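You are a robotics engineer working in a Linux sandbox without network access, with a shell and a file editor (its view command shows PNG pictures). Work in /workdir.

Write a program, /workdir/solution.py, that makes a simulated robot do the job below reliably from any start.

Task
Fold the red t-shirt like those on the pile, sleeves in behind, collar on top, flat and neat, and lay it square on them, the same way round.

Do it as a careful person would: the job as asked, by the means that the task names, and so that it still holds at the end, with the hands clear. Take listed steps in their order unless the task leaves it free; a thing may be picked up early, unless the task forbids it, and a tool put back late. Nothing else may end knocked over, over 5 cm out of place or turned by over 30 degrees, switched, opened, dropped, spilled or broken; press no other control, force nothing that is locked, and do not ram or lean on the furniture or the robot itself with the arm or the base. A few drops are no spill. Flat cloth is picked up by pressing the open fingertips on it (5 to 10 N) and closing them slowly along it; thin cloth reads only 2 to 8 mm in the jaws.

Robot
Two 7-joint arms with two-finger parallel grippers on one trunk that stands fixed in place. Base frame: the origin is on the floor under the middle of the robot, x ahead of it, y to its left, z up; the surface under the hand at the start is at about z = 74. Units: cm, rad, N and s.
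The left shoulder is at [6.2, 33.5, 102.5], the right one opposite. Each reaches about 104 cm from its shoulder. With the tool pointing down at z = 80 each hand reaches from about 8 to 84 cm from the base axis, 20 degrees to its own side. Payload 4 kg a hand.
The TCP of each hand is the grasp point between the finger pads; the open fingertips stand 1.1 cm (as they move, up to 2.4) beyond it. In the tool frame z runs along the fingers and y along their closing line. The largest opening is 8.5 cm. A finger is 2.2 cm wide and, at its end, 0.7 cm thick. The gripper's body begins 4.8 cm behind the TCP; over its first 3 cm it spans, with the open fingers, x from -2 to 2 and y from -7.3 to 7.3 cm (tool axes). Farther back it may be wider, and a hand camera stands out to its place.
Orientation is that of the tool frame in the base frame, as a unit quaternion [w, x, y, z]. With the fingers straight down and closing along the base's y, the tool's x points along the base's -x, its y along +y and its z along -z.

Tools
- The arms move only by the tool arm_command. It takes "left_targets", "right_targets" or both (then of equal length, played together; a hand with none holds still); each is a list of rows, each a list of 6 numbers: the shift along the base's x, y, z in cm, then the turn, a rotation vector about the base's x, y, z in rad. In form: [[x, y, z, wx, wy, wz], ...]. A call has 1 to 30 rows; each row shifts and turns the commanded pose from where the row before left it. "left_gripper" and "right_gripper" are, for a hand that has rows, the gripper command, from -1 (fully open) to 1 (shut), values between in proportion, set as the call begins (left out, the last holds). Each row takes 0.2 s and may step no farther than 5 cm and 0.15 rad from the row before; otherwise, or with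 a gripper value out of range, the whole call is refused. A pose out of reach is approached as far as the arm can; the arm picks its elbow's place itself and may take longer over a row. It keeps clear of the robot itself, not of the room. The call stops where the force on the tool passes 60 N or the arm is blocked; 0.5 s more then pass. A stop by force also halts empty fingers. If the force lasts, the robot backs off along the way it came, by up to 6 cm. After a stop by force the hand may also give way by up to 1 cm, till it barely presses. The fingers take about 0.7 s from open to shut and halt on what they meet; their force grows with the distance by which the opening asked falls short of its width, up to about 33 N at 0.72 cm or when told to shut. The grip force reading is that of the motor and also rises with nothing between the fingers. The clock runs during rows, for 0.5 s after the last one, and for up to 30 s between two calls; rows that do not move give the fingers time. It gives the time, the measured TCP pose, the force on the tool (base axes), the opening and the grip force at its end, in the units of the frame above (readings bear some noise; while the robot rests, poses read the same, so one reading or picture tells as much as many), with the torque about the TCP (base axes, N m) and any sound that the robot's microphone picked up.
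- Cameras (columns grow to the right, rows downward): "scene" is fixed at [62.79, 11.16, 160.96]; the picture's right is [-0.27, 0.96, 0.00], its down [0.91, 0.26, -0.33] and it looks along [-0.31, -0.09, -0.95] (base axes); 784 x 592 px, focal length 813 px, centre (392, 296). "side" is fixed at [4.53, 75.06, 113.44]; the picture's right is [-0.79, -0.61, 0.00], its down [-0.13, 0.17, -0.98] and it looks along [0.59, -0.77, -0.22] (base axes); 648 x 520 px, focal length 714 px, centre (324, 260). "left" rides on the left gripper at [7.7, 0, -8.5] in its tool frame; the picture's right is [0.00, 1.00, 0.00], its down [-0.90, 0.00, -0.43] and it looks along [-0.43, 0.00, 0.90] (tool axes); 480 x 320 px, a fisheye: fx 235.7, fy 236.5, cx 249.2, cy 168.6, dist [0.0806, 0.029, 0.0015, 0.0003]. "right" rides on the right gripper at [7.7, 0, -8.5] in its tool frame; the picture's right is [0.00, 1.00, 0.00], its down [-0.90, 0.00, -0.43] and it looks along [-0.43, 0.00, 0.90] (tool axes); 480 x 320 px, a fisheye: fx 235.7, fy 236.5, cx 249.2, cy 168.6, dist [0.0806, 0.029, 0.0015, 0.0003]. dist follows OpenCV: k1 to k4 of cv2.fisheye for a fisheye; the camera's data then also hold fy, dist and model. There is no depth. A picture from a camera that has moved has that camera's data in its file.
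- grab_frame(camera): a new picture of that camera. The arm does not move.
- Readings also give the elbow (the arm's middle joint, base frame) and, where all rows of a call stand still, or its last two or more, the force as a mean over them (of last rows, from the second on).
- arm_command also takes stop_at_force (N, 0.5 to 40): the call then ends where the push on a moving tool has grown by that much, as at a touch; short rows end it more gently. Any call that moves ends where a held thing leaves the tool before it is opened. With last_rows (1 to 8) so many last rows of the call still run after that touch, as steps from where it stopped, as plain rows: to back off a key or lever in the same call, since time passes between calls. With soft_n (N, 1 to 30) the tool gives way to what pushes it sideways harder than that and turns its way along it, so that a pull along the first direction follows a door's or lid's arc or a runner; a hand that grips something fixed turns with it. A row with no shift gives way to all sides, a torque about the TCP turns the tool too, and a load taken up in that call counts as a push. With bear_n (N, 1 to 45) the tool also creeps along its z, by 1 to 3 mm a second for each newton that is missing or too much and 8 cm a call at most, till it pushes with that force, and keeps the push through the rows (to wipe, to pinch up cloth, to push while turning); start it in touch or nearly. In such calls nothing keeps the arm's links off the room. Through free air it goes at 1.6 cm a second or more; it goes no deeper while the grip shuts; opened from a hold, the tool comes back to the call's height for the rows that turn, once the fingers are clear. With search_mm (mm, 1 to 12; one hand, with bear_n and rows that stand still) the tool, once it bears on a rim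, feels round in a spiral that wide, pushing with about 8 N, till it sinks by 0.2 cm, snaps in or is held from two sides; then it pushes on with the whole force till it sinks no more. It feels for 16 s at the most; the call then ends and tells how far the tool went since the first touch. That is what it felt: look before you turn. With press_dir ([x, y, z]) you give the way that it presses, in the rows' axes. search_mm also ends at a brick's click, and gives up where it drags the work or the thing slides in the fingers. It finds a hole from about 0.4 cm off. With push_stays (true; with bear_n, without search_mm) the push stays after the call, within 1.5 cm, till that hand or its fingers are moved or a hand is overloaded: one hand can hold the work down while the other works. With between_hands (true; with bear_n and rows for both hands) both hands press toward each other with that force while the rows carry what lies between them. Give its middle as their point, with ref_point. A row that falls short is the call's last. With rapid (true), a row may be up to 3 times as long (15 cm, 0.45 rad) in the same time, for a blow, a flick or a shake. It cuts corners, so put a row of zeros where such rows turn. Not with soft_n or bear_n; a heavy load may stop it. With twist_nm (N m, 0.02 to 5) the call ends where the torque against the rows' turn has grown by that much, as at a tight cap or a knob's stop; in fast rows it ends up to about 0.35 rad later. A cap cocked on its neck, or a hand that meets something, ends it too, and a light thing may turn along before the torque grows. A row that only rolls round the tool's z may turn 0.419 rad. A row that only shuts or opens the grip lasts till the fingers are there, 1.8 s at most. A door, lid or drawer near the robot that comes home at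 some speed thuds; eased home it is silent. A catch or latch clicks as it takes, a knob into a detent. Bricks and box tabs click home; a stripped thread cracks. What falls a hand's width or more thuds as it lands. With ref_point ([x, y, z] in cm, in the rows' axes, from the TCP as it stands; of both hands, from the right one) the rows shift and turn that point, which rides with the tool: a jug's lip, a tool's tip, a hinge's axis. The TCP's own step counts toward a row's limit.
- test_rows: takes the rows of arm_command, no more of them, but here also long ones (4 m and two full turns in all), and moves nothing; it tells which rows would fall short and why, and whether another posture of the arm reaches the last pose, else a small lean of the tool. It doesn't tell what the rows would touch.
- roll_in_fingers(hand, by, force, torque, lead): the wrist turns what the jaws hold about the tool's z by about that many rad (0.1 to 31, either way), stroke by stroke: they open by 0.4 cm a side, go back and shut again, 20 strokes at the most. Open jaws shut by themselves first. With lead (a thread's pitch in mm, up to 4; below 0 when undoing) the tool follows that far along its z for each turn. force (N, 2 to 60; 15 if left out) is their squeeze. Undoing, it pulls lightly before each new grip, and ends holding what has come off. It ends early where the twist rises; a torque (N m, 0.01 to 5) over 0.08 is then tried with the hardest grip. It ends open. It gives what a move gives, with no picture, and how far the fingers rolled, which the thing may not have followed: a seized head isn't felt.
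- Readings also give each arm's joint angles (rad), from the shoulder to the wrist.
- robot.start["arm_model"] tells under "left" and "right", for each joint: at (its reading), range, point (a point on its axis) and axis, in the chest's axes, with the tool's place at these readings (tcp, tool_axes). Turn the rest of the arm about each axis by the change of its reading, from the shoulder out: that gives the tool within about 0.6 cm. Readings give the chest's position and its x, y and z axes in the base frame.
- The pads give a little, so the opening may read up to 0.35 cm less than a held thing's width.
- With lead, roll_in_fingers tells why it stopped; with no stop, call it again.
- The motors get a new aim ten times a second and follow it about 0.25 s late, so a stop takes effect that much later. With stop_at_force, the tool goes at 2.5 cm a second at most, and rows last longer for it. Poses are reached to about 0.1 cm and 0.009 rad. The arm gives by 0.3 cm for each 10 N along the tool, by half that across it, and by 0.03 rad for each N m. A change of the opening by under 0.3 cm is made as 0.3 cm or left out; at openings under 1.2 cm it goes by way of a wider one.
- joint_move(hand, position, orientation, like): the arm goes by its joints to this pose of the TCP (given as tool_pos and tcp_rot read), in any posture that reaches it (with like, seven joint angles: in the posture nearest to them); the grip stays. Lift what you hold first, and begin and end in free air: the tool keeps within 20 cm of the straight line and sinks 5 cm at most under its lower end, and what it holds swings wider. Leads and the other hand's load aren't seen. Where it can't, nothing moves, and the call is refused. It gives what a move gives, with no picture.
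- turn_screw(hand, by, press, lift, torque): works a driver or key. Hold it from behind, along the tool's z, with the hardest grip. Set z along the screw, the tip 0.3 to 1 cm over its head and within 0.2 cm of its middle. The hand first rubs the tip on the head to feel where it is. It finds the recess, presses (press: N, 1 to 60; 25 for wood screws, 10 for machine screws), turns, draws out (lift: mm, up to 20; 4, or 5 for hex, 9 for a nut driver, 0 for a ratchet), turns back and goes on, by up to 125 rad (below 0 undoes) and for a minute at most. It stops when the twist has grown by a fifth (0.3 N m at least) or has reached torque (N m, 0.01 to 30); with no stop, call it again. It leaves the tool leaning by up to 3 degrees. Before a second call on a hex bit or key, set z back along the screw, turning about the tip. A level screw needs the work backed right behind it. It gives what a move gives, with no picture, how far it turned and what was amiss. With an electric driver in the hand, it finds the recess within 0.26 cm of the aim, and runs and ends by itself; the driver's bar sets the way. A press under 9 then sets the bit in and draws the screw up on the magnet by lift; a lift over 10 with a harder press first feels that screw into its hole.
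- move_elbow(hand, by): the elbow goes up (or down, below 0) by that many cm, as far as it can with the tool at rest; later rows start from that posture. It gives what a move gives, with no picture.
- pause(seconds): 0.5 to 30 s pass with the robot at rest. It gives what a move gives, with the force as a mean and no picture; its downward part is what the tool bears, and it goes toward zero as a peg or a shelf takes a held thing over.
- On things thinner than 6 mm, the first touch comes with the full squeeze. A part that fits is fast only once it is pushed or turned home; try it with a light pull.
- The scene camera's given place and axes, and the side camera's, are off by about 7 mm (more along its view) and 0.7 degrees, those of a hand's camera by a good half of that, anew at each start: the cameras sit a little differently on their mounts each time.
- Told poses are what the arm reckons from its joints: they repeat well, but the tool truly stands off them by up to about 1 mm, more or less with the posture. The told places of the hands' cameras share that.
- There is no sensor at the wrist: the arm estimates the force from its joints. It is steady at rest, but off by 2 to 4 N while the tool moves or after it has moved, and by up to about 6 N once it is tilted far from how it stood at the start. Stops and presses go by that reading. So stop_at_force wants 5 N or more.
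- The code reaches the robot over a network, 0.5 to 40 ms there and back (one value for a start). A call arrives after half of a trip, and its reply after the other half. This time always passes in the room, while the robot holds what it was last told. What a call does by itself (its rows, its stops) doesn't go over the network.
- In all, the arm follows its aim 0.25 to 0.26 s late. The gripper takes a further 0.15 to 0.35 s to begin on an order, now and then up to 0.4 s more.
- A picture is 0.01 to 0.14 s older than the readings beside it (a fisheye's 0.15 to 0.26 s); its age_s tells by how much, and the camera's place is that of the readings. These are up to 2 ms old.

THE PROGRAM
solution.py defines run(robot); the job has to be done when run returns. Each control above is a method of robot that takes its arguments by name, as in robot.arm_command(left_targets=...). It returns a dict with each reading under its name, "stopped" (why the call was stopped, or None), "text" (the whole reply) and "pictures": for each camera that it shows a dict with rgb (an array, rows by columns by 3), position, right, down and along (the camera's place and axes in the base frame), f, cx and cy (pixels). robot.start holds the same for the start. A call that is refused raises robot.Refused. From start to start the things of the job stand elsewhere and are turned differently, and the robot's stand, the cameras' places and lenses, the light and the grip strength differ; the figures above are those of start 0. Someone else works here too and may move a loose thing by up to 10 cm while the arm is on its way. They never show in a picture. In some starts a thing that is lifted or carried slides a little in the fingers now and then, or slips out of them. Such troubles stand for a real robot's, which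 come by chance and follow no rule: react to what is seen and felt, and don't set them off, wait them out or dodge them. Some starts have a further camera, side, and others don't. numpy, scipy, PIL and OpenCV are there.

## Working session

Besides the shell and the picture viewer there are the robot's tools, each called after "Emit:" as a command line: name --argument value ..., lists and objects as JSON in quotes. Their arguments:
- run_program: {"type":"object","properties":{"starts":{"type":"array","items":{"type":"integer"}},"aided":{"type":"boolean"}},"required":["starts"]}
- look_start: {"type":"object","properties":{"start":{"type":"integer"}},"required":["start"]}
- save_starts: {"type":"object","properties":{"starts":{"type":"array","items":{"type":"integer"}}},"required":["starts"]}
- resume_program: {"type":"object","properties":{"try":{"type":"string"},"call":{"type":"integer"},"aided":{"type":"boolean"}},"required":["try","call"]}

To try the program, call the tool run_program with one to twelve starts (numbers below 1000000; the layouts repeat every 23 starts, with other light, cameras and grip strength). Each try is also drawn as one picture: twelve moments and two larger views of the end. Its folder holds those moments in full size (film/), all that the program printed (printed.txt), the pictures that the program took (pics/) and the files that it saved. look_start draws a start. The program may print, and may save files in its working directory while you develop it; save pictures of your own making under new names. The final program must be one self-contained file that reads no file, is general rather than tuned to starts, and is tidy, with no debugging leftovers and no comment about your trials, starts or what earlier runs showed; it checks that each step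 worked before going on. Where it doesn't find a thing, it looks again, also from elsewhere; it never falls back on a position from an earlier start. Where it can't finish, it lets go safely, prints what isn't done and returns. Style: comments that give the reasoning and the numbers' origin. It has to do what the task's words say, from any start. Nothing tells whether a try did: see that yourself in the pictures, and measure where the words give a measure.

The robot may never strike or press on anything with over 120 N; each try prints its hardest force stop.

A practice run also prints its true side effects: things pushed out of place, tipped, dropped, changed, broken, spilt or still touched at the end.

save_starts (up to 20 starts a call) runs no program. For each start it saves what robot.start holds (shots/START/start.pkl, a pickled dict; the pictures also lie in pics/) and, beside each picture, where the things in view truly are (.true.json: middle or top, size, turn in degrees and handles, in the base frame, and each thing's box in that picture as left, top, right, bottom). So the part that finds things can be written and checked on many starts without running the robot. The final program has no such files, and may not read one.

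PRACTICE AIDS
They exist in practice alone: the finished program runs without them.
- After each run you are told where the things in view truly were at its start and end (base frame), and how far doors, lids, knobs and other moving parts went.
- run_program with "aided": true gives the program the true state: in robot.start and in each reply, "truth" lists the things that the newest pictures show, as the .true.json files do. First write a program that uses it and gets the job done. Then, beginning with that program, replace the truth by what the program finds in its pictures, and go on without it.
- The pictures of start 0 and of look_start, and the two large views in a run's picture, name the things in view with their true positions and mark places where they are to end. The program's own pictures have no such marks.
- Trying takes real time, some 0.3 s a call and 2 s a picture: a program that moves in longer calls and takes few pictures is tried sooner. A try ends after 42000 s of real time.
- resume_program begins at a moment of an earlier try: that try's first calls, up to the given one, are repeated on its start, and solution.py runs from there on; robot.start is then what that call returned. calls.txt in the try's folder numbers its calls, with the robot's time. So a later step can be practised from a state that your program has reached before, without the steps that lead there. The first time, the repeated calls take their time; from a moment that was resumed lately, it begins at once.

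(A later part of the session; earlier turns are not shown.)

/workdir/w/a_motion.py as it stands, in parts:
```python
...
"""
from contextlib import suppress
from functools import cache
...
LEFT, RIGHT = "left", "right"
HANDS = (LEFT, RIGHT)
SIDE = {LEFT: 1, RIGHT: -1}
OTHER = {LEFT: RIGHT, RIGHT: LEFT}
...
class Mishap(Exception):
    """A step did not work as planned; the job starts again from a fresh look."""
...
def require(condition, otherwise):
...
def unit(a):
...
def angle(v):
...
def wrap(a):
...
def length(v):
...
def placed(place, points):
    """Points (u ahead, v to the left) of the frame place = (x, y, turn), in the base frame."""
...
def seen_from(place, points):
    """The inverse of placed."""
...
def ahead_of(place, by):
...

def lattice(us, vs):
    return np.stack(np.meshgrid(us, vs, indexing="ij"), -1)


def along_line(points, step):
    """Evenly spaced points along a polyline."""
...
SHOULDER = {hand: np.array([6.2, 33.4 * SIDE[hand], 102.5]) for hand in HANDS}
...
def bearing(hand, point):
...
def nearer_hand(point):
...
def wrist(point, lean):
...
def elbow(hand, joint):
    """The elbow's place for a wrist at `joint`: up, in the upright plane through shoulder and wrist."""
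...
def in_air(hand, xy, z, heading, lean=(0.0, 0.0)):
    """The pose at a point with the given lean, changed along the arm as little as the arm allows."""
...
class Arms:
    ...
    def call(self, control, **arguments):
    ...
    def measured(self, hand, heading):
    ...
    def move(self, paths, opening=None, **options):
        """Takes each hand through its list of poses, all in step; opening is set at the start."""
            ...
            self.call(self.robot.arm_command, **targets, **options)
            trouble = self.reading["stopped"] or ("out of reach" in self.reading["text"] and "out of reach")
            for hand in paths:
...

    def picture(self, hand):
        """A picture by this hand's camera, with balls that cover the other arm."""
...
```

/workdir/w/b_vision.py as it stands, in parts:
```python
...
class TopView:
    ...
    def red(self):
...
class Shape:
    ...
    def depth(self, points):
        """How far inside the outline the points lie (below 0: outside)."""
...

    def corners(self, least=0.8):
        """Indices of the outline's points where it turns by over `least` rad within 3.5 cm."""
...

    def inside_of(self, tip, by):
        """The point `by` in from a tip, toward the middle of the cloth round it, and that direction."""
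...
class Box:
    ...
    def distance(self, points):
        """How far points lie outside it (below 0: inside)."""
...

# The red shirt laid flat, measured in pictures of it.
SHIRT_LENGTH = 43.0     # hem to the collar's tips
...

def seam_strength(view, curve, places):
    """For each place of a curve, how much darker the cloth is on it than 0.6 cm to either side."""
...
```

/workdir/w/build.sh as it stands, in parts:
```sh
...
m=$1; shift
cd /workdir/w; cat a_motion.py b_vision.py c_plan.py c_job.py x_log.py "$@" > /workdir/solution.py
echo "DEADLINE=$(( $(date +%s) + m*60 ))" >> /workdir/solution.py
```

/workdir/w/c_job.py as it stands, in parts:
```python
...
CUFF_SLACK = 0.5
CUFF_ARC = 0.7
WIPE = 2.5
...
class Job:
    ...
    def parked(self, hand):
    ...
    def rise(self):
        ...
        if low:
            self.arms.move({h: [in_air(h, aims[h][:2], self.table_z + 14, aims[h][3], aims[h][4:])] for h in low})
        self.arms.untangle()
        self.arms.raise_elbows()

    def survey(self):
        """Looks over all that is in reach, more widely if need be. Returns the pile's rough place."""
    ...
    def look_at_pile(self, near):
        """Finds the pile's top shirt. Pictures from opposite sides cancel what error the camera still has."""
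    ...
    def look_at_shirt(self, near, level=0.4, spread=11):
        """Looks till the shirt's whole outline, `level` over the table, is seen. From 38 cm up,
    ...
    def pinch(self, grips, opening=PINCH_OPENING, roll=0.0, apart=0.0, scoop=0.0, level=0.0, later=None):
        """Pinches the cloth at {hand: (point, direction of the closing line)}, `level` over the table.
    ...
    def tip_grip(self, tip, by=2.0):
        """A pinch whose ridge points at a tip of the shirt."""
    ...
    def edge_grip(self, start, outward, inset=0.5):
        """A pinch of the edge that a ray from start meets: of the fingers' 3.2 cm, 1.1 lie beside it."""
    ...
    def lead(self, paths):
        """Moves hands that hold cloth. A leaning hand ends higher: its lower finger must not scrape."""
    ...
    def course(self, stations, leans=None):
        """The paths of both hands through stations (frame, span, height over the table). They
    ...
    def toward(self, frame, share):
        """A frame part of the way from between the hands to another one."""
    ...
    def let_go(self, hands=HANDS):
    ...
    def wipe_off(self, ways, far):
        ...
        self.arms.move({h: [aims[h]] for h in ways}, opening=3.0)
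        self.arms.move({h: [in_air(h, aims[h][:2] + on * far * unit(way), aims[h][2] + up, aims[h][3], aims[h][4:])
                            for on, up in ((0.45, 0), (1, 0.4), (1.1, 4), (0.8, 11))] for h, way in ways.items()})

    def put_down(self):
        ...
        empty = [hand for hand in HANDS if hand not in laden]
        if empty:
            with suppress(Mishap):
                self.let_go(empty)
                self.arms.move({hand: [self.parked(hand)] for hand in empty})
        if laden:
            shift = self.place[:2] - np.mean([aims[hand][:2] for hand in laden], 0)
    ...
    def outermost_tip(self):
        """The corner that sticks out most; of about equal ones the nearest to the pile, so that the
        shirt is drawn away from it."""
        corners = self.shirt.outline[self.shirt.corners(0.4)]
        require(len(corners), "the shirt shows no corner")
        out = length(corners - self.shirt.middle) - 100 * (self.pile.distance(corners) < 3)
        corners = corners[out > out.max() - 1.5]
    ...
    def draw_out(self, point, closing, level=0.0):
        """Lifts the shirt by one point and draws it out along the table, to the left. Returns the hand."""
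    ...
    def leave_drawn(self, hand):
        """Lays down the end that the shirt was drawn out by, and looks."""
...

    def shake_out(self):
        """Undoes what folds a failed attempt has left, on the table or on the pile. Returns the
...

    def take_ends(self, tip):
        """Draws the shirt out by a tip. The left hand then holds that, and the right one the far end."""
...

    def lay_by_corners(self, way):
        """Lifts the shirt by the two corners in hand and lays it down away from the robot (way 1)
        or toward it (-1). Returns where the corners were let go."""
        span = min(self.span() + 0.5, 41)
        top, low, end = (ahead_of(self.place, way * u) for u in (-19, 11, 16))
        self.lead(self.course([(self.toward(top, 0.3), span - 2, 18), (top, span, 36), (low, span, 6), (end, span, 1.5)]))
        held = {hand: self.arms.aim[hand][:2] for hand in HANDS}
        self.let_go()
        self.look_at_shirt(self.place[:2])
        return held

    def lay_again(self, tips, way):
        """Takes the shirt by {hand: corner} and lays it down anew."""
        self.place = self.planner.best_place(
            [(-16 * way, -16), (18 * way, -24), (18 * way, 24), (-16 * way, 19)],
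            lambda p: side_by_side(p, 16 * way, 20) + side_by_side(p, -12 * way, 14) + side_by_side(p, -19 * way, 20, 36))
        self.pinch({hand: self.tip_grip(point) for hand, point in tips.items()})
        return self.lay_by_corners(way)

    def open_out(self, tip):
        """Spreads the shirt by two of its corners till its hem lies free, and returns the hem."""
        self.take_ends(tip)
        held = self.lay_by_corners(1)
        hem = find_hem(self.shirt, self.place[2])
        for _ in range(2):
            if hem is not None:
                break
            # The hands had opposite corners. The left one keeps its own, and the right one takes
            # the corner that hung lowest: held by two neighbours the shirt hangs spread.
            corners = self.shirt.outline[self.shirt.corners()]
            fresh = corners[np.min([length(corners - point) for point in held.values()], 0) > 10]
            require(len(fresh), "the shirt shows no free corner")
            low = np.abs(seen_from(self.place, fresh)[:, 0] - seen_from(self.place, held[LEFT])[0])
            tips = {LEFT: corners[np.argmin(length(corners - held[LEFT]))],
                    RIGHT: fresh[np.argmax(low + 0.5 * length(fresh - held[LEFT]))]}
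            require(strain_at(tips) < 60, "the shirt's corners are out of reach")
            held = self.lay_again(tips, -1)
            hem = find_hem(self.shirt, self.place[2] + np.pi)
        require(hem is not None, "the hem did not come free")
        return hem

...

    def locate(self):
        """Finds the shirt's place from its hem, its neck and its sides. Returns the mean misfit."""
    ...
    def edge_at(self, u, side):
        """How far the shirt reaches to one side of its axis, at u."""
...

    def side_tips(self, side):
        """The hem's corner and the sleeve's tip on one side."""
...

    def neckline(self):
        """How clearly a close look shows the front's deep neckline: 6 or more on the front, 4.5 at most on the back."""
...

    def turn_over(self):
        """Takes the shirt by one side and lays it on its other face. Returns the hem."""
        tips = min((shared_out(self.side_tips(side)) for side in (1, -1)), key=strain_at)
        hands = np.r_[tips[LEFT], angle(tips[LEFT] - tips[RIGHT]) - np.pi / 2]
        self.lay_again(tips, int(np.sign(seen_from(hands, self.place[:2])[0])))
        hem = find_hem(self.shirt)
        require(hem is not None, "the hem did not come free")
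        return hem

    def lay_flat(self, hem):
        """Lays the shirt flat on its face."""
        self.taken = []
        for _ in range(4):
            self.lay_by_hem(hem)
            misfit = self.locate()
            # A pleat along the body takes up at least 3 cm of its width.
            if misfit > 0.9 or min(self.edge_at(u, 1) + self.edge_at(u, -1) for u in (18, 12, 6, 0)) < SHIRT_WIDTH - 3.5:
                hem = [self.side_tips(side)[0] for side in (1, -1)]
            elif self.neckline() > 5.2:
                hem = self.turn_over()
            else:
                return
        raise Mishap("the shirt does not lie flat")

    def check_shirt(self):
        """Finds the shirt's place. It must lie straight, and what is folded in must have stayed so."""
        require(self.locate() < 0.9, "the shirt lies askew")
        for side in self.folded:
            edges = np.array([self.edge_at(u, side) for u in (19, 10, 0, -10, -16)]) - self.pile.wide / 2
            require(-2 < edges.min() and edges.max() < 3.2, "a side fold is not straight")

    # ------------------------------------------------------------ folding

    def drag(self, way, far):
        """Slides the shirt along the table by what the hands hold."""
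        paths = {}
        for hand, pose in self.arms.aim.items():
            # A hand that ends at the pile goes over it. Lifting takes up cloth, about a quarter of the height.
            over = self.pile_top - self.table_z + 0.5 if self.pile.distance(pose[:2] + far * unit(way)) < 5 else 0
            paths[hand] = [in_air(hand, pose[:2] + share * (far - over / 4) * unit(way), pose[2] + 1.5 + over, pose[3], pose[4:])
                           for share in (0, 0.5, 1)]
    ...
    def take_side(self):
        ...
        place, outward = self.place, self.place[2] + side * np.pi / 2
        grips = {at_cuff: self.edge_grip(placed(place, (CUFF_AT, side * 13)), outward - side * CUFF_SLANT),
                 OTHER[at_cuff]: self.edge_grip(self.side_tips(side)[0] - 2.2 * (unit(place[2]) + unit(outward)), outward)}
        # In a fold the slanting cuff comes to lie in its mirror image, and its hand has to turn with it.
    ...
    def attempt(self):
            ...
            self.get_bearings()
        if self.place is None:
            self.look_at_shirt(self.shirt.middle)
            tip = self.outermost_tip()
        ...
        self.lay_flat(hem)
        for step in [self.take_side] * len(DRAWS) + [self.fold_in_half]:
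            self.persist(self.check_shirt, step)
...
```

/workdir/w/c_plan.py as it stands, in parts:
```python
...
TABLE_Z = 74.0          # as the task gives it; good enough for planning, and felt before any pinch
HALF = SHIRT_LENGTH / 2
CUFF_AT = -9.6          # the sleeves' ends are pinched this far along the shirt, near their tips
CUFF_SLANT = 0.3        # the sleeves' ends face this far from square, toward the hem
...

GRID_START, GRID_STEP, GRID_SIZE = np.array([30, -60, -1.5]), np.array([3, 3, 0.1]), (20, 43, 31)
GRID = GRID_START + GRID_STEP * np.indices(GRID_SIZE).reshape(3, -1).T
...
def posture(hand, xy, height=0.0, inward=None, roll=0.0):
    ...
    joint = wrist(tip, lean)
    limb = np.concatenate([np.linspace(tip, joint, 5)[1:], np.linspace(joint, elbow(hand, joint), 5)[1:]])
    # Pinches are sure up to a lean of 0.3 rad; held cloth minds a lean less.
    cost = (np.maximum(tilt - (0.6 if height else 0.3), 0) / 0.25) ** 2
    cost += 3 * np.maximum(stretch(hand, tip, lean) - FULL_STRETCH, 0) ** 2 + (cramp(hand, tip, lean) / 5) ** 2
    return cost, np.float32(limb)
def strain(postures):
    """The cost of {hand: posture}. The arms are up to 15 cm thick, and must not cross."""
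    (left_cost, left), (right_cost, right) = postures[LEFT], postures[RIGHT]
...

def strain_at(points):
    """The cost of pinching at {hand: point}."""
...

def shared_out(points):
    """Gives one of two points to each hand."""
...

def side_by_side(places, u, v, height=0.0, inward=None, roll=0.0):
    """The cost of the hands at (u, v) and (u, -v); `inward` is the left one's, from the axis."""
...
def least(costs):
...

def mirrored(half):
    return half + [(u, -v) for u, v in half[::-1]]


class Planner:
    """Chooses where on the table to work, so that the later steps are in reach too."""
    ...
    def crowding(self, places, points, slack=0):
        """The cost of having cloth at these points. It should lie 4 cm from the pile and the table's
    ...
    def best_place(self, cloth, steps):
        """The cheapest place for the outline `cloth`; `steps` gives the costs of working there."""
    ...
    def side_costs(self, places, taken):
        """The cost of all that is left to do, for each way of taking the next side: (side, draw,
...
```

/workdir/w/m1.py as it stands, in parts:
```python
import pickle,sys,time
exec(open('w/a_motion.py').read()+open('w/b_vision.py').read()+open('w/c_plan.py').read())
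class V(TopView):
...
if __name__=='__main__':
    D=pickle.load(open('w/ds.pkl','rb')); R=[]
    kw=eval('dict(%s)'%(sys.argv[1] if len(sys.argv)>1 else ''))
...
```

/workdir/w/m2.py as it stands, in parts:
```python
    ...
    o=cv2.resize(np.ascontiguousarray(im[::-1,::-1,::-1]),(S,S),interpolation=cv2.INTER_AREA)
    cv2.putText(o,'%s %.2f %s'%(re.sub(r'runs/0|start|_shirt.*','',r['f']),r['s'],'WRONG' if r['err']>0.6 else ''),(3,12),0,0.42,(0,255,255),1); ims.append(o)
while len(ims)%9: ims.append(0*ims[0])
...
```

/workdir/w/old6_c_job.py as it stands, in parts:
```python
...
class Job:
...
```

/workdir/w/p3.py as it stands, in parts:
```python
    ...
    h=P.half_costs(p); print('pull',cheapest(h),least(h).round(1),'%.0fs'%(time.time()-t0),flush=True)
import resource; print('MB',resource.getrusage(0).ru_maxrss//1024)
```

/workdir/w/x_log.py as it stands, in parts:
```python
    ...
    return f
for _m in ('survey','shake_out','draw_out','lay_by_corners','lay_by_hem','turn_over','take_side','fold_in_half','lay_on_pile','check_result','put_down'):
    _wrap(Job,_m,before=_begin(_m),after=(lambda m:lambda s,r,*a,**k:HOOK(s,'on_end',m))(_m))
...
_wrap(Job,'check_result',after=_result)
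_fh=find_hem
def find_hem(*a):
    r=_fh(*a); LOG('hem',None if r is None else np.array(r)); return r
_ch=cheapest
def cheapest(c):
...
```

```bash
cd /workdir; grep -E 'led|t=' runs/020_start70/log.txt | awk '/L \[/ && /R \[/' | sed -n '/t=1[67][0-9]\./p' | cut -c1-260 | tail -7; cat > /tmp/g.py <<'EOF'
for f in ('a_motion','b_vision','c_plan','c_job'): exec(open(f'/workdir/w/{f}.py').read())
def gap(L,R,z):
    out={}
    for h,xy in ((LEFT,L),(RIGHT,R)):
        p=in_air(h,xy,74+z,0); j=wrist(p[:3],p[4:]); e=elbow(h,j); out[h]=[np.linspace(p[:3],j,20),np.linspace(j,e,20),np.linspace(e,SHOULDER[h],20)]
    print(np.round([[length(a[:,None]-b[None]).min() for a in out[LEFT]] for b in out[RIGHT]]).tolist())
gap((56,62),(33.6,48),2); gap((57.8,60),(34.5,47),2); gap((65,52),(41.7,38),0)
EOF
python3 /tmp/g.py; grep -h -E '^pinch|^choice' runs/020_start70/log.txt | sed -n 5,9p; grep -o 'right_tcp_rot[^|]*|.*' runs/020_start88/log.txt | head -1 | cut -c1-400; grep -h '   = place' runs/01[79]*/log.txt runs/020*/log.txt | awk '{for(i=1;i<=NF;i++) if($i=="misfit") print $(i+1)}' | sort -n | awk '{a[NR]=$1} END{print NR,a[1],a[int(NR/2)],a[int(NR*.8)],a[int(NR*.9)]; for(i=NR-32;i<=NR;i++) printf a[i]" "}'
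```

```text
  t=167.2 dt=2.0 rows=7 real=5  L [48.09,27.37,114.42] F[1.5,0.1,-1.4] w=3.67 g=0.0 J[0.0,0.2,-0.1,1.3,0.0,1.6,-0.0] E[15,33,144] R [49.2,-45.5,98.27] F[-0.3,-0.2,0.0] w=3.67 g=0.2 J[-0.6,0.4,-0.5,1.6,0.2,1.2,0.1] E[20,-43,141]
  t=168.9 dt=1.7 rows=5 real=4  L [62.98,25.24,114.29] F[-0.8,-0.4,1.1] w=3.67 g=0.0 J[0.1,0.5,-0.1,1.0,0.1,1.5,-0.0] E[25,33,140] R [49.2,-45.5,98.26] F[-0.1,-0.1,0.3] w=3.67 g=0.0 J[-0.6,0.4,-0.5,1.6,0.2,1.2,0.1] E[20,-43,141]
  t=173.2 dt=4.3 rows=17 real=10  L [68.53,48.86,86.36] F[1.6,0.3,0.4] w=3.16 g=0.1 J[-0.3,0.9,0.0,1.0,-0.1,1.2,-0.4] E[38,42,128] R [44.26,35.85,86.31] F[-0.6,-0.1,1.5] w=3.2 g=0.1 J[1.1,1.1,-0.3,0.7,0.8,1.1,-1.1] E[22,1,121]
  t=174.5 dt=1.3 rows=4 real=18  L [68.55,48.9,76.5] F[1.6,-0.3,4.6] w=3.2 g=0.1 J[-0.3,1.0,0.0,1.1,-0.1,1.0,-0.3] E[41,43,123] R [44.37,35.99,76.69] F[-1.5,-0.6,3.6] w=3.2 g=0.9 J[1.1,1.3,-0.3,0.6,0.7,1.1,-1.1] E[23,4,114]
  t=175.8 dt=1.3 rows=1 real=42  L [68.73,48.76,76.59] F[2.0,-0.4,5.3] w=0.31 g=22.9 J[-0.3,1.0,0.0,1.1,-0.1,1.0,-0.3] E[41,43,124] R [44.46,36.02,76.81] F[-1.9,-0.3,5.0] w=0.27 g=23.0 J[1.1,1.3,-0.3,0.6,0.7,1.1,-1.1] E[23,4,114]
  t=177.4 dt=1.6 rows=5 real=51  L [61.46,57.33,77.94] F[2.1,-2.8,0.0] w=0.27 g=22.8 J[-0.4,0.9,0.0,1.2,-0.1,0.9,-0.2] E[37,48,127] R [37.22,43.87,78.38] F[-0.4,0.3,-0.2] w=0.27 g=22.7 J[1.3,1.3,-0.2,0.7,0.9,0.8,-1.4] E[17,5,115]
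  t=178.8 dt=1.4 rows=1 real=27  L [61.51,57.33,77.93] F[2.6,-1.7,0.9] w=3.0 g=0.1 J[-0.4,0.9,0.0,1.2,-0.1,0.9,-0.2] E[37,48,127] R [37.14,43.88,78.43] F[0.4,0.0,-0.9] w=2.96 g=0.1 J[1.3,1.3,-0.2,0.7,0.9,0.8,-1.4] E[17,5,116]
[[26.0, 31.0, 16.0], [41.0, 31.0, 16.0], [69.0, 50.0, 34.0]]
[[27.0, 29.0, 16.0], [40.0, 29.0, 16.0], [68.0, 49.0, 34.0]]
[[27.0, 25.0, 19.0], [37.0, 25.0, 19.0], [65.0, 46.0, 36.0]]
choice (1, 11, 'right') 8.17
pinch right [44.92, 36.07] 5.11 left [68.72, 48.7] 5.41
choice (-1, 13, 'right') 5.65
pinch right [65.87, 13.19] 2.59 left [80.31, 35.63] 2.29
choice (1, 0, 'right') 4.04
right_tcp_rot: [-0.146, 0.915, 0.201, 0.319] | right_force: [1.5, -0.1, 1.1] | right_moment: [-0.01, 0.16, 0.07] | right_gripper_width: 3.01 | right_gripper_force: 0.0 | right_joint angles: [1.463, 1.257, 0.159, 0.764, 0.567, 0.681, -1.388] | right_elbow: [10.89, 6.79, 115.4] | right hand out of reach, approached as far as the arm can: row 2 (row 2: the arm would meet the other arm; short by 0.8 c
158 0.15 0.41 0.52 0.75
0.52 0.52 0.52 0.53 0.53 0.54 0.54 0.56 0.57 0.58 0.59 0.6 0.66 0.69 0.7 0.73 0.75 0.76 0.77 0.77 0.84 0.9 1.06 1.08 1.1 1.1 1.11 1.14 1.17 1.19 1.21 1.34 1.43 
```

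```bash
cd /workdir; sed -n 70,140p w/mock2.py
```

```text
            s.dirn=np.arctan2(d[1],d[0])
            if 84<P[h][0][2]<88 and 4<np.linalg.norm(d)<12: s.red=pl(np.r_[p,np.arctan2(d[1],d[0])],[(0,0),(-30,7),(-42,2),(-30,-7)])
        for h in SH: r[h+'_force']=[0,0,33*max(0,(78.2 if np.linalg.norm(P[h][0][:2]-s.pile[:2])<9 else 74)+2.4-P[h][0][2])]
        dt=.5+.2*n; r['time']=round(r['time']+dt,1)
        if s.shut: s.last=r['time']; s.awake+=dt
        s.r=r; return r
    def released(s,P):
        m=(P['left']+P['right'])/2; d=P['left']-P['right']; t=np.arctan2(d[1],d[0])-np.pi/2; s.stage+=1; s.awake+=2.5
        way=np.sign((m-s.high)@U(t))
        k=1
        if s.stage==1: s.k=k; s.red=pl(np.r_[m,t],np.array([(4,22),(0,17),(1,-20),(-1,-23),(-22,-8),(-22,-12),(-32,-8),(-25,9)])*(1,k))
        if s.stage==2: s.red=pl(np.r_[m,t],np.array(sym([(2,0),(2,22),(-4,16),(-27,15),(-27,0)]))*(way,1))
        if s.stage==3: s.under=way<0; s.pose=np.r_[m-19.8*way*U(t),t]; s.local=np.array(FLAT)*(-way,1); s.red=pl(s.pose,s.local)
    def on_begin(s,m,job):
        s.name=m
        if m=='draw_out': s.stage=0
    def on_end(s,m,job):
        if m=='take_side': s.pose=job.place.copy(); s.red=pl(s.pose,s.local)
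        if m=='take_side' and job.folded:
            s.pose=job.place.copy(); s.local[:,1]=np.minimum(s.local[:,1],9.4) if job.folded[-1]>0 else np.maximum(s.local[:,1],-9.4); s.red=pl(s.pose,s.local)
        if m=='fold_in_half': s.red=pl(job.place,np.array(PILE)*(1.02,1.07))
        if m=='lay_on_pile': s.stage=8; s.red=pl(s.pile,PILE)
    def grab_frame(s,camera):
        h=camera; q=s.r[h+'_tcp_rot']; M=Rot.from_quat(q[1:]+q[:1]); pos=s.r[h+'_tool_pos']+M.apply((7.7,0,-8.5))
        ax=M.apply([(0,1,0),(-.903,0,-.43),(-.43,0,.903)]); ray=RAY@ax; im=np.full((320,480,3),(150,145,130),np.uint8)
        for poly,z,col in ((s.hull,74,(200,160,110)),(pl(s.pile,PILE),77.2,(60,140,130)),(s.red,79 if s.stage>=8 else 74.4,(170,65,60))):
            m=np.zeros((2400,2400),np.uint8); cv2.fillPoly(m,[np.int32(np.array(poly)*10+1200)],1)
            t=(z-pos[2])/np.minimum(ray[...,2],-1e-3); xy=np.int32(np.clip((pos[:2]+ray[...,:2]*t[...,None])*10+1200,0,2399)); im[m[xy[...,1],xy[...,0]]>0]=col
        im=np.uint8(np.clip(im+np.random.randn(320,480,3)*3,0,255))
        return {'truth':s.truth(),'pictures':{h:dict(rgb=im,position=pos.tolist(),right=ax[0].tolist(),down=ax[1].tolist(),along=ax[2].tolist(),f=235.7,fy=236.5,cx=249.2,cy=168.6,dist=[.0806,.029,.0015,.0003],model='fisheye')}}
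if __name__=='__main__':
    for n in sys.argv[1:]:
        d=f'/tmp/mock/{n}'; os.system(f'rm -rf {d}; mkdir -p {d}'); os.chdir(d)
        r=Robot(int(n)); runpy.run_path('/workdir/solution.py')['run'](r); print(n,'st',r.stage,'aw',round(r.awake),*[f'{k}={v[0]}@{v[1]}' for k,v in r.worst.items()],*[l[6:].strip().replace(', ',',') for l in open('log.txt') if l.startswith(('place','choice'))],flush=True)
```

```bash
cd /workdir/w; python3 - <<'EOF'
import re
def sub(s,a,b,n=1):
    assert s.count(a)>=1,a
    return s.replace(a,b) if n==0 else s.replace(a,b,n)
def between(s,a,b,new):
    i=s.index(a); j=s.index(b,i); return s[:i]+new+s[j:]
A=open('a_motion.py').read()
A=sub(A,'from contextlib','import re\nfrom contextlib')
A=sub(A,'def lattice(','''def mirrored(half):
    return half + [(u, -v) for u, v in half[::-1]]


def lattice(''')
A=between(A,'''            trouble = self.reading["stopped"] or ("out of reach"''','''    def picture(self''','''            # A row that the arm can't quite reach ends the call.
            short = re.search(r"out of reach.*?row (\\d+)", self.reading["text"])
            last, trouble = first + int(short[1]) if short else last, self.reading["stopped"]
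            for hand in paths:
                passed = np.array(sent[hand][first:last + 1])
                nearest = passed[np.argmin(length(passed[:, :3] - self.reading[hand + "_tool_pos"]))]
                self.aim[hand] = self.measured(hand, nearest[3])
                if length(self.aim[hand][:3] - passed[-1, :3]) > 3:
                    trouble = trouble or "the %s hand fell short" % hand
            require(not trouble, trouble)
            if short:
                return self.move({hand: sent[hand][last + 1:] for hand in paths}, **options)
            self.aim.update({hand: sent[hand][last] for hand in paths})

''')
open('a_motion.py','w').write(A)

B=open('b_vision.py').read()
B=between(B,'# The red shirt laid flat','def seam_strength','''# The red shirt laid flat, measured in pictures of it. Its own frame lies in its middle, with u
# running from the collar to the hem.
SHIRT_LENGTH, SHIRT_WIDTH = 43.0, 30.5
HALF = SHIRT_LENGTH / 2
HEM_CORNER, SLEEVE_TIP = np.array([HALF, SHIRT_WIDTH / 2]), np.array([-11, 24.2])
SHIRT = mirrored([HEM_CORNER, (-3.3, 15.6), (-2.6, 19.8), SLEEVE_TIP, (-17, 14.5), (-20.3, 6.4), (-HALF, 5.3), (-20.4, 2)])


def match_shirt(shirt):
    """The place of a flat shirt that has most of its outline in common with a partly folded one,
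    and that share of it. Cloth outside the flat shirt counts against a place."""
    border = along_line(SHIRT + SHIRT[:1], 2.0)
    outward = unit(angle(np.roll(border, -1, 0) - np.roll(border, 1, 0)) - np.pi / 2)
    spots, matches = shirt.middle + lattice(*[np.arange(-12, 12.1, 1.2)] * 2).reshape(-1, 2), []
    for turn in np.radians(np.arange(-180, 180, 4)):
        places = np.c_[spots, np.full(len(spots), turn)]
        inner, outer, beyond = (shirt.depth(placed(places[:, None], border + by * outward)) > 0 for by in (-1.3, 1.3, 3.5))
        share = (inner & ~outer).mean(1) - beyond.mean(1)
        matches.append((places[np.argmax(share)], share.max()))
    return max(matches, key=lambda match: match[1])


''')
B=sub(B,'''    def corners(self''','''    def nearest(self, point):
        return self.outline[np.argmin(length(self.outline - point))]

    def corners(self''')
open('b_vision.py','w').write(B)

P=open('c_plan.py').read()
P=sub(P,'HALF = SHIRT_LENGTH / 2\n','')
P=between(P,'def mirrored','class Planner','')
P=sub(P,'''    limb = np.concatenate([np.linspace(tip, joint, 5)[1:], np.linspace(joint, elbow(hand, joint), 5)[1:]])
''','''    bend = elbow(hand, joint)
    limb = np.concatenate([np.linspace(tip, joint, 5)[1:], np.linspace(joint, bend, 5)[1:],
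                           np.linspace(bend, SHOULDER[hand], 5)[2:4]])
''')
P=between(P,'''    """The cost of {hand: posture}.''','''def strain_at''','''    """The cost of {hand: posture}. The arms must neither meet nor cross."""
    (left_cost, left), (right_cost, right) = postures[LEFT], postures[RIGHT]
    room = np.float32([7.5] * 8 + [12] * 2)[:, None]      # round hand and forearm, and round the upper arm
    gap = np.min([(np.sqrt(np.einsum("ijk,ijk->ij", right - point, right - point)) - room).min(0) - own
                  for point, own in zip(left, room)], 0)
    crossed = np.all([bearing(hand, right[3]) > bearing(hand, left[3]) for hand in HANDS], 0)
    return left_cost + right_cost + (np.minimum(gap, 0) / 1.5) ** 2 + 100 * crossed


''')
P=between(P,'def shared_out','def side_by_side','''def swapped(points):
    return {hand: points[OTHER[hand]] for hand in HANDS}


''')
P=sub(P,'cost += 3 * np.maximum(stretch','cost += 5 * np.maximum(stretch')
open('c_plan.py','w').write(P)

C=open('c_job.py').read()
C=sub(C,'''        if low:
            self.arms.move({h: [in_air(h, aims[h][:2], self.table_z + 14, aims[h][3], aims[h][4:])] for h in low})
''','''        try:
            self.arms.move({h: [in_air(h, aims[h][:2], self.table_z + 14, aims[h][3], aims[h][4:])] for h in low})
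        except Mishap:
            self.park(HANDS)
''')
C=sub(C,'''    def survey(self):''','''    def park(self, hands):
        """Takes the hands back one at a time, and twice over: one arm may be in the other's way."""
        for hand in 2 * hands:
            with suppress(Mishap):
                self.arms.move({hand: [self.parked(hand)]})

    def survey(self):''')
C=sub(C,'''        self.arms.move({h: [in_air(h, aims[h][:2] + on * far * unit(way), aims[h][2] + up, aims[h][3], aims[h][4:])
                            for on, up in ((0.45, 0), (1, 0.4), (1.1, 4), (0.8, 11))] for h, way in ways.items()})
''','''        # If the arms meet on the way up, nothing is lost: the next look shows how the cloth lies.
        with suppress(Mishap):
            self.arms.move({h: [in_air(h, aims[h][:2] + on * far * unit(way), aims[h][2] + up, aims[h][3], aims[h][4:])
                                for on, up in ((0.45, 0), (1, 0.4), (1.1, 4), (0.8, 11))] for h, way in ways.items()})
''')
C=sub(C,'''        if empty:
            with suppress(Mishap):
                self.let_go(empty)
                self.arms.move({hand: [self.parked(hand)] for hand in empty})
''','''        with suppress(Mishap):
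            self.let_go(empty)
        self.park(empty)
''')
C=between(C,'    def shake_out(self):','    def take_ends','''    def fetch_back(self):
        """Looks at the shirt, and draws it off the pile if a failed attempt has left it there."""
        shirt = self.look_at_shirt(self.shirt.middle)
        xy = shirt.view.xy.reshape(-1, 2)
        overlap = np.minimum(shirt.depth(xy), -self.pile.distance(xy))
        if overlap.max() > 4:
            point = xy[np.argmax(overlap)]
            closing = bearing(nearer_hand(point), point) + np.pi / 2
            self.leave_drawn(self.draw_out(point, closing, self.pile_top - self.table_z + 0.3))
            self.look_at_pile(self.pile.place[:2])

''')
C=between(C,'    def lay_by_corners','    def locate(self)','''    def lay_by_corners(self, way):
        """Lifts the shirt by the two corners in hand and lays it down away from the robot (way 1)
        or toward it (-1). Whatever trails is dragged smooth."""
        span = min(self.span() + 0.5, 41)
        top, low, end = (ahead_of(self.place, way * u) for u in (-19, 11, 16))
        self.lead(self.course([(self.toward(top, 0.3), span - 2, 18), (top, span, 36), (low, span, 6), (end, span, 1.5)]))
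        self.let_go()
        self.look_at_shirt(self.place[:2])

    def lay_again(self, tips, way, turn=None):
        """Takes the shirt by {hand: corner} and lays it down anew, if possible with the hands at a given turn."""
        self.place = self.planner.best_place(
            [(-16 * way, -16), (18 * way, -24), (18 * way, 24), (-16 * way, 19)],
            lambda p: side_by_side(p, 16 * way, 20) + side_by_side(p, -12 * way, 14) + side_by_side(p, -19 * way, 20, 36)
            + (0 if turn is None else 5 * np.abs(p[:, 2] - turn)))
        self.pinch({hand: self.tip_grip(point) for hand, point in tips.items()})
        self.lay_by_corners(way)

    # ------------------------------------------------------------ laying flat

    def corners_at(self, place, corner):
        """For each hand the seen corner nearest to a corner of the flat shirt on that hand's side."""
        return {hand: self.shirt.nearest(placed(place, 1.15 * corner * (1, side))) for hand, side in SIDE.items()}

    def lay_by_hem(self, corners):
        """Hangs the shirt by its hem and lays it away from the robot. Its collar is dragged the
        last 8 cm, which pulls it smooth."""
        self.place = self.planner.best_place(
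            mirrored([(HALF + 2, 15.5), (-15, 15.5), (-HALF - 2, 7)]),
            lambda p: side_by_side(p, 20, 13.5, 1) + side_by_side(p, -28, 13.5, 44) + least(self.planner.side_costs(p, []))
            + self.planner.crowding(p, mirrored([(-10, 21), (-HALF - 7, 8)]), 9))
        along = angle(corners[LEFT] - corners[RIGHT])
        self.pinch({hand: (self.shirt.inside_of(corner, 2.4)[0], along) for hand, corner in corners.items()},
                   later=dict.fromkeys(HANDS, 0.6 * wrap(self.place[2] + np.pi / 2 - along)))
        span = self.span() + np.clip((27 - self.span()) / 2, 0, 1)
        top, low, end = (ahead_of(self.place, u) for u in (-28, 16.5, 20))
        self.lead(self.course([(self.toward(top, 0.02), span - 0.5, 3), (self.toward(top, 0.5), span - 0.5, 30),
                               (top, span, 44), (low, span, 3.5), (end, span, 1.2)]))
        self.let_go()

''')
C=between(C,'    def side_tips','    def neckline','')
C=between(C,'    def turn_over','    def check_shirt','''    def turn_over(self):
        """Takes the shirt by a hem corner and a sleeve, and turns it over like a page."""
        hem, sleeves = (self.corners_at(self.place, corner) for corner in (HEM_CORNER, SLEEVE_TIP))
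        tips = min(({hand: hem[side], OTHER[hand]: sleeves[side]} for hand, side in product(HANDS, HANDS)), key=strain_at)
        hands = np.r_[tips[LEFT], wrap(angle(tips[LEFT] - tips[RIGHT]) - np.pi / 2)]
        self.lay_again(tips, np.sign(seen_from(hands, self.place[:2])[0]), hands[2])

    def lies_flat(self):
        """A pleat or a turned-over edge takes up at least 3 cm of the shirt's width or length."""
        misfit = self.locate()
        wide = min(self.edge_at(u, 1) + self.edge_at(u, -1) for u in (18, 12, 6, 0))
        long = np.ptp(seen_from(self.place, self.shirt.outline)[:, 0])
        return misfit < 0.75 and wide > SHIRT_WIDTH - 3 and long > SHIRT_LENGTH - 2

    def lay_flat(self):
        """Lays the shirt flat on its face, from whatever state. Hung by any two far corners it shows
        where its sleeves are; hung by those it frees its hem; hung by the hem it falls flat."""
        self.taken, doubt_hem = [], False
        for _ in range(9):
            place, share = match_shirt(self.shirt)
            hem, sleeves = (self.corners_at(place, corner) for corner in (HEM_CORNER, SLEEVE_TIP))
            # With the hands swapped the shirt is flipped, and the edge in hand stays turned over: not so the hem.
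            sleeves = sleeves if strain_at(sleeves) < 30 else swapped(sleeves)
            free = all(length(np.abs(seen_from(place, corner)) - HEM_CORNER) < 3 for corner in hem.values())
            # Heaps and ropes match a third of the outline at best, and cover under 600 cm^2 of the shirt's 1430.
            known = share > 0.34 and self.shirt.area > 600
            if known and free and not doubt_hem and strain_at(hem) < 40:
                self.look_at_pile(self.pile.place[:2])
                self.lay_by_hem(hem)
                if self.lies_flat():
                    if self.neckline() < 5.2:
                        return
                    self.turn_over()
                doubt_hem = True
                continue
            if known and length(sleeves[LEFT] - sleeves[RIGHT]) > 22 and strain_at(sleeves) < 60:
                self.lay_again(sleeves, -1)
            else:
                self.take_ends(self.outermost_tip())
                self.lay_by_corners(1)
            doubt_hem = False
        raise Mishap("the shirt does not lie flat")

''')
C=sub(C,'require(self.locate() < 0.9,','require(self.locate() < 0.8,')
C=sub(C,'''self.edge_grip(self.side_tips(side)[0] - 2.2 * (unit(place[2]) + unit(outward)), outward)}''','''self.edge_grip(corner - 2.2 * (unit(place[2]) + unit(outward)), outward)}''')
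C=sub(C,'''        grips = {at_cuff: self.edge_grip(placed(place, (CUFF_AT''','''        corner = self.shirt.outline[np.argmax(seen_from(place, self.shirt.outline) @ (1, side))]
        grips = {at_cuff: self.edge_grip(placed(place, (CUFF_AT''')
C=between(C,'''        if self.place is None:
            self.look_at_shirt(self.shirt.middle)''','''        for step in [self.take_side]''','''        self.fetch_back()
        self.lay_flat()
''')
# settle the variants
C=sub(C,'CUFF_ARC = 0.7','CUFF_ARC = 0.6')
open('c_job.py','w').write(C)

X=open('x_log.py').read()
X=sub(X,"'shake_out','draw_out'","'fetch_back','draw_out'")
X=between(X,'_fh=find_hem','_ch=cheapest','''_ms=match_shirt
def match_shirt(sh):
    p,sc=_ms(sh); near=lambda c:{h:sh.nearest(placed(p,1.15*c*(1,k))) for h,k in SIDE.items()}; hem,sl=near(HEM_CORNER),near(SLEEVE_TIP)
    LOG('   = match',p,sc,'area',sh.area,'hem',np.array([length(np.abs(seen_from(p,c))-HEM_CORNER) for c in hem.values()]),'strain',strain_at(hem),strain_at(sl),strain_at(swapped(sl)),'span',length(sl[LEFT]-sl[RIGHT])); return p,sc
''')
open('x_log.py','w').write(X)
EOF
grep -n 'shared_out\|side_tips\|find_hem' *.py | grep -v '^old\|^[a-z][0-9]\|^x_[eb]' | head; python3 p3.py "" 13 19 1 4 14 22
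cat > m3.py <<'EOF'
import sys,re; sys.path.insert(0,'w')
from m1 import *
D=pickle.load(open('w/ds.pkl','rb')); ims=[]; S=200
for r in D:
    if r['open']>0.9: continue
    v=V(r['f']); sh=v.red(); p,s=match_shirt(sh)
    near=lambda c:{h:sh.nearest(placed(p,1.15*c*(1,k))) for h,k in SIDE.items()}; hem,sl=near(HEM_CORNER),near(SLEEVE_TIP)
    d=max(length(np.abs(seen_from(p,c))-HEM_CORNER) for c in hem.values()); n=int(re.search(r'/d(\d+)',r['f']).group(1))
    if n<=9 and 'draw' not in r['f'] and d<8: print('%.1f'%d,end=' ')
    if not(s>0.34 and sh.area>600):
        if n<=9: print('UNKNOWN',r['f'],s,sh.area)
        continue
    if n<=9 and d<3: continue
    im=v.im.copy(); px=lambda p:(int(p[1]/0.2),int(p[0]/0.2))
    for q in (hem if d<3 else sl).values(): cv2.circle(im,px(sh.inside_of(q,2)[0]),6,(0,0,255) if d<3 else (0,255,0),2)
    c=px(sh.middle); pad=cv2.copyMakeBorder(im,200,200,200,200,0); im=pad[c[1]+40:c[1]+360,c[0]+40:c[0]+360]
    o=cv2.resize(np.ascontiguousarray(im[::-1,::-1,::-1]),(150,150),interpolation=cv2.INTER_AREA)
    cv2.putText(o,'%s %.2f'%(re.sub(r'runs/0|start|_shirt.*','',r['f']),s),(3,12),0,0.4,(0,255,255),1); ims.append(o)
while len(ims)%12: ims.append(0*ims[0])
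cv2.imwrite('w/s.png',np.vstack([np.hstack(ims[i:i+12]) for i in range(0,len(ims),12)]))
EOF
cd ..; python3 w/m3.py
```

```text
x_under.py:8:    self.pinch({h:(self.shirt.inside_of(c,2.4)[0],along_hem+np.pi/2) for h,c in shared_out(hem).items()})
x_under.py:16:        ends=shared_out([self.shirt.edge(middle,s*ahead)-1.9*s*ahead for s in (1,-1)])
13 [ 66.  -30.   -0.4] room 12.8 lay 13.8 (1,21,'left') [52.6] p0.6 (-1,21,'left') [33.4] p16.1 (1,0,'left') [14.6] p0.8 pull 16 [10.5] 4s
19 [54.  30.   1.2] room 14.1 lay 16.2 (-1,11,'right') [30.3] p0.5 (1,11,'right') [22.5] p0.0 (-1,0,'right') [13.7] p1.0 pull 20 [8.2] 4s
1 [57.  24.   1.1] room 3.5 lay 3.6 (-1,11,'right') [16.3] p0.0 (1,13,'right') [10.8] p0.0 (-1,0,'right') [6.3] p0.0 pull 16 [5.6] 4s
4 [60. 18.  1.] room 0.3 lay 1.6 (-1,13,'right') [7.1] p0.7 (1,15,'right') [6.1] p0.0 (-1,0,'right') [3.9] p0.1 pull 16 [3.5] 5s
14 [57. 21.  1.] room 0.3 lay 1.5 (-1,13,'right') [5.7] p0.0 (1,13,'right') [3.9] p0.0 (-1,0,'right') [2.7] p0.0 pull 20 [2.5] 5s
22 [69.   6.   0.7] room 0.0 lay 1.2 (1,15,'right') [9.1] p0.0 (-1,13,'right') [3.8] p0.4 (1,0,'right') [2.9] p0.0 pull 16 [2.7] 4s
MB 133
1.3 0.6 0.8 1.5 1.3 0.7 0.6 1.7 UNKNOWN runs/017_start36/d05_shirt_draw_out.png 0.3048780487804878 563.5600000000001
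1.9 2.2 1.7 2.2 0.7 0.8 2.4 0.7 1.0 1.0 UNKNOWN runs/019_start59/d05_shirt_draw_out.png 0.3170731707317073 478.0800000000001
0.9 2.3 1.4 UNKNOWN runs/020_start69/d06_shirt_lay_by_corners.png 0.21951219512195122 408.00000000000006
1.7 1.2 1.7 1.8 1.5 0.7 UNKNOWN runs/020_start82/d05_shirt_draw_out.png 0.25609756097560976 603.6400000000001
1.3 0.6 1.4 1.8 0.9 
```

View /workdir/w/s.png

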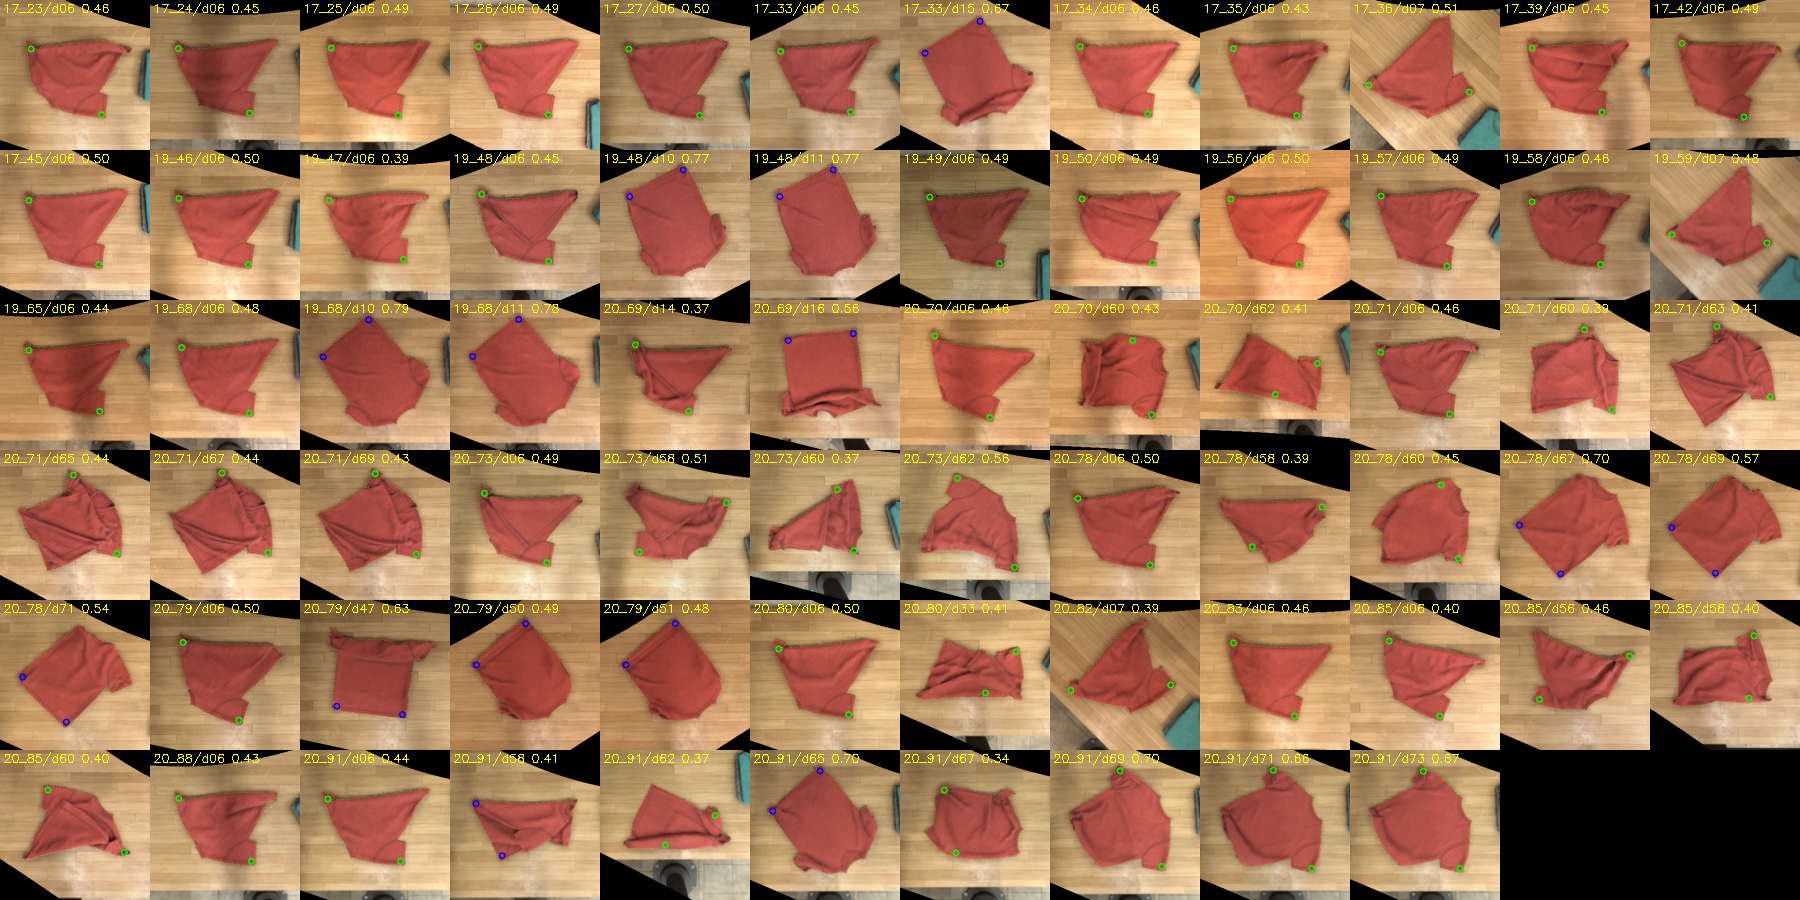

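```bash
cd /workdir/w; python3 - <<'EOF'
def sub(s,a,b):
    assert a in s,a
    return s.replace(a,b,1)
B=open('b_vision.py').read()
i=B.index('    def nearest(self'); j=B.index('    def inside_of')
B=B[:i]+'''    def corners(self):
        """The outline's points where it turns by over 0.4 rad within 3.5 cm."""
        k = int(3.5 / self.STEP)
        turn = wrap(angle(np.roll(self.outline, -k, 0) - self.outline)
                    - angle(self.outline - np.roll(self.outline, k, 0)))
        around = np.max([np.roll(turn, shift) for shift in range(-k, k + 1)], 0)
        return self.outline[(turn >= around) & (turn >= min(0.4, turn.max()))]

    def corner_near(self, point):
        return min(self.corners(), key=lambda corner: length(corner - point))

'''+B[j:]
open('b_vision.py','w').write(B)
C=open('c_job.py').read()
C=sub(C,'self.shirt.nearest(','self.shirt.corner_near(')
C=sub(C,'''        corners = self.shirt.outline[self.shirt.corners(0.4)]
        require(len(corners), "the shirt shows no corner")
''','''        corners = self.shirt.corners()
''')
C=sub(C,'HEM_CORNER) < 3 for','HEM_CORNER) < 3.5 for')
open('c_job.py','w').write(C)
P=open('c_plan.py').read()
P=sub(P,'[12] * 2','[UPPER_ROOM] * 2'); P=sub(P,'GRID_START, GRID_STEP','UPPER_ROOM = 10.5\nGRID_START, GRID_STEP')
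open('c_plan.py','w').write(P)
EOF
sed -i 's/sh.nearest(/sh.corner_near(/' x_log.py m3.py; sed -i 's/d<3/d<3.5/g' m3.py
(python3 p3.py "UPPER_ROOM=10.5" 13 19 1 4 14 > /tmp/a) & python3 p3.py "UPPER_ROOM=9.5" 13 19 1 4 14 > /tmp/b; wait; cat /tmp/a /tmp/b; cd ..; python3 w/m3.py
```

```text
13 [ 66.  -30.   -0.4] room 12.8 lay 13.8 (1,18,'left') [46.8] p0.6 (-1,21,'left') [25.1] p5.7 (1,0,'left') [12.9] p0.4 pull 16 [11.3] 5s
19 [54.  30.   1.2] room 14.1 lay 16.2 (-1,11,'right') [27.5] p0.5 (1,11,'right') [20.4] p0.0 (-1,0,'right') [13.7] p1.0 pull 20 [8.2] 4s
1 [57.  24.   1.1] room 3.5 lay 3.6 (-1,11,'right') [15.4] p0.0 (1,13,'right') [9.7] p0.0 (-1,0,'right') [6.3] p0.0 pull 16 [5.6] 5s
4 [66.  12.   0.7] room 0.9 lay 1.2 (1,11,'right') [6.9] p0.0 (-1,11,'right') [3.9] p0.1 (1,0,'right') [3.] p0.0 pull 16 [2.8] 6s
14 [57. 21.  1.] room 0.3 lay 1.5 (-1,13,'right') [5.2] p0.0 (1,13,'right') [3.4] p0.0 (-1,0,'right') [2.7] p0.0 pull 20 [2.5] 6s
MB 133
13 [ 66.  -30.   -0.4] room 12.8 lay 13.8 (1,18,'left') [43.7] p0.6 (-1,21,'left') [21.5] p5.7 (1,0,'left') [12.9] p0.4 pull 16 [11.3] 4s
19 [60.  27.   0.8] room 6.0 lay 10.2 (1,11,'right') [38.7] p7.5 (-1,18,'right') [15.6] p0.0 (1,6,'right') [7.1] p0.0 pull 20 [4.6] 4s
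1 [57.  24.   1.1] room 3.5 lay 3.6 (-1,11,'right') [15.2] p0.0 (1,13,'right') [9.5] p0.0 (-1,0,'right') [6.3] p0.0 pull 16 [5.6] 5s
4 [66.  15.   0.7] room 0.0 lay 2.1 (1,11,'right') [6.3] p0.0 (-1,13,'right') [3.6] p0.0 (1,0,'right') [3.1] p0.0 pull 16 [3.] 6s
14 [57. 21.  1.] room 0.3 lay 1.5 (-1,13,'right') [5.1] p0.0 (1,13,'right') [3.3] p0.0 (-1,0,'right') [2.7] p0.0 pull 20 [2.5] 5s
MB 133
1.3 0.8 1.0 1.6 1.6 0.7 0.6 2.3 UNKNOWN runs/017_start36/d05_shirt_draw_out.png 0.3048780487804878 563.5600000000001
7.8 2.4 2.6 1.7 3.3 1.1 0.8 3.4 0.7 1.0 1.0 UNKNOWN runs/019_start59/d05_shirt_draw_out.png 0.3170731707317073 478.0800000000001
2.9 0.9 2.7 1.5 UNKNOWN runs/020_start69/d06_shirt_lay_by_corners.png 0.21951219512195122 408.00000000000006
2.4 1.6 2.2 7.9 1.8 7.0 2.4 0.7 UNKNOWN runs/020_start82/d05_shirt_draw_out.png 0.25609756097560976 603.6400000000001
1.3 0.6 1.5 1.8 1.0 
```

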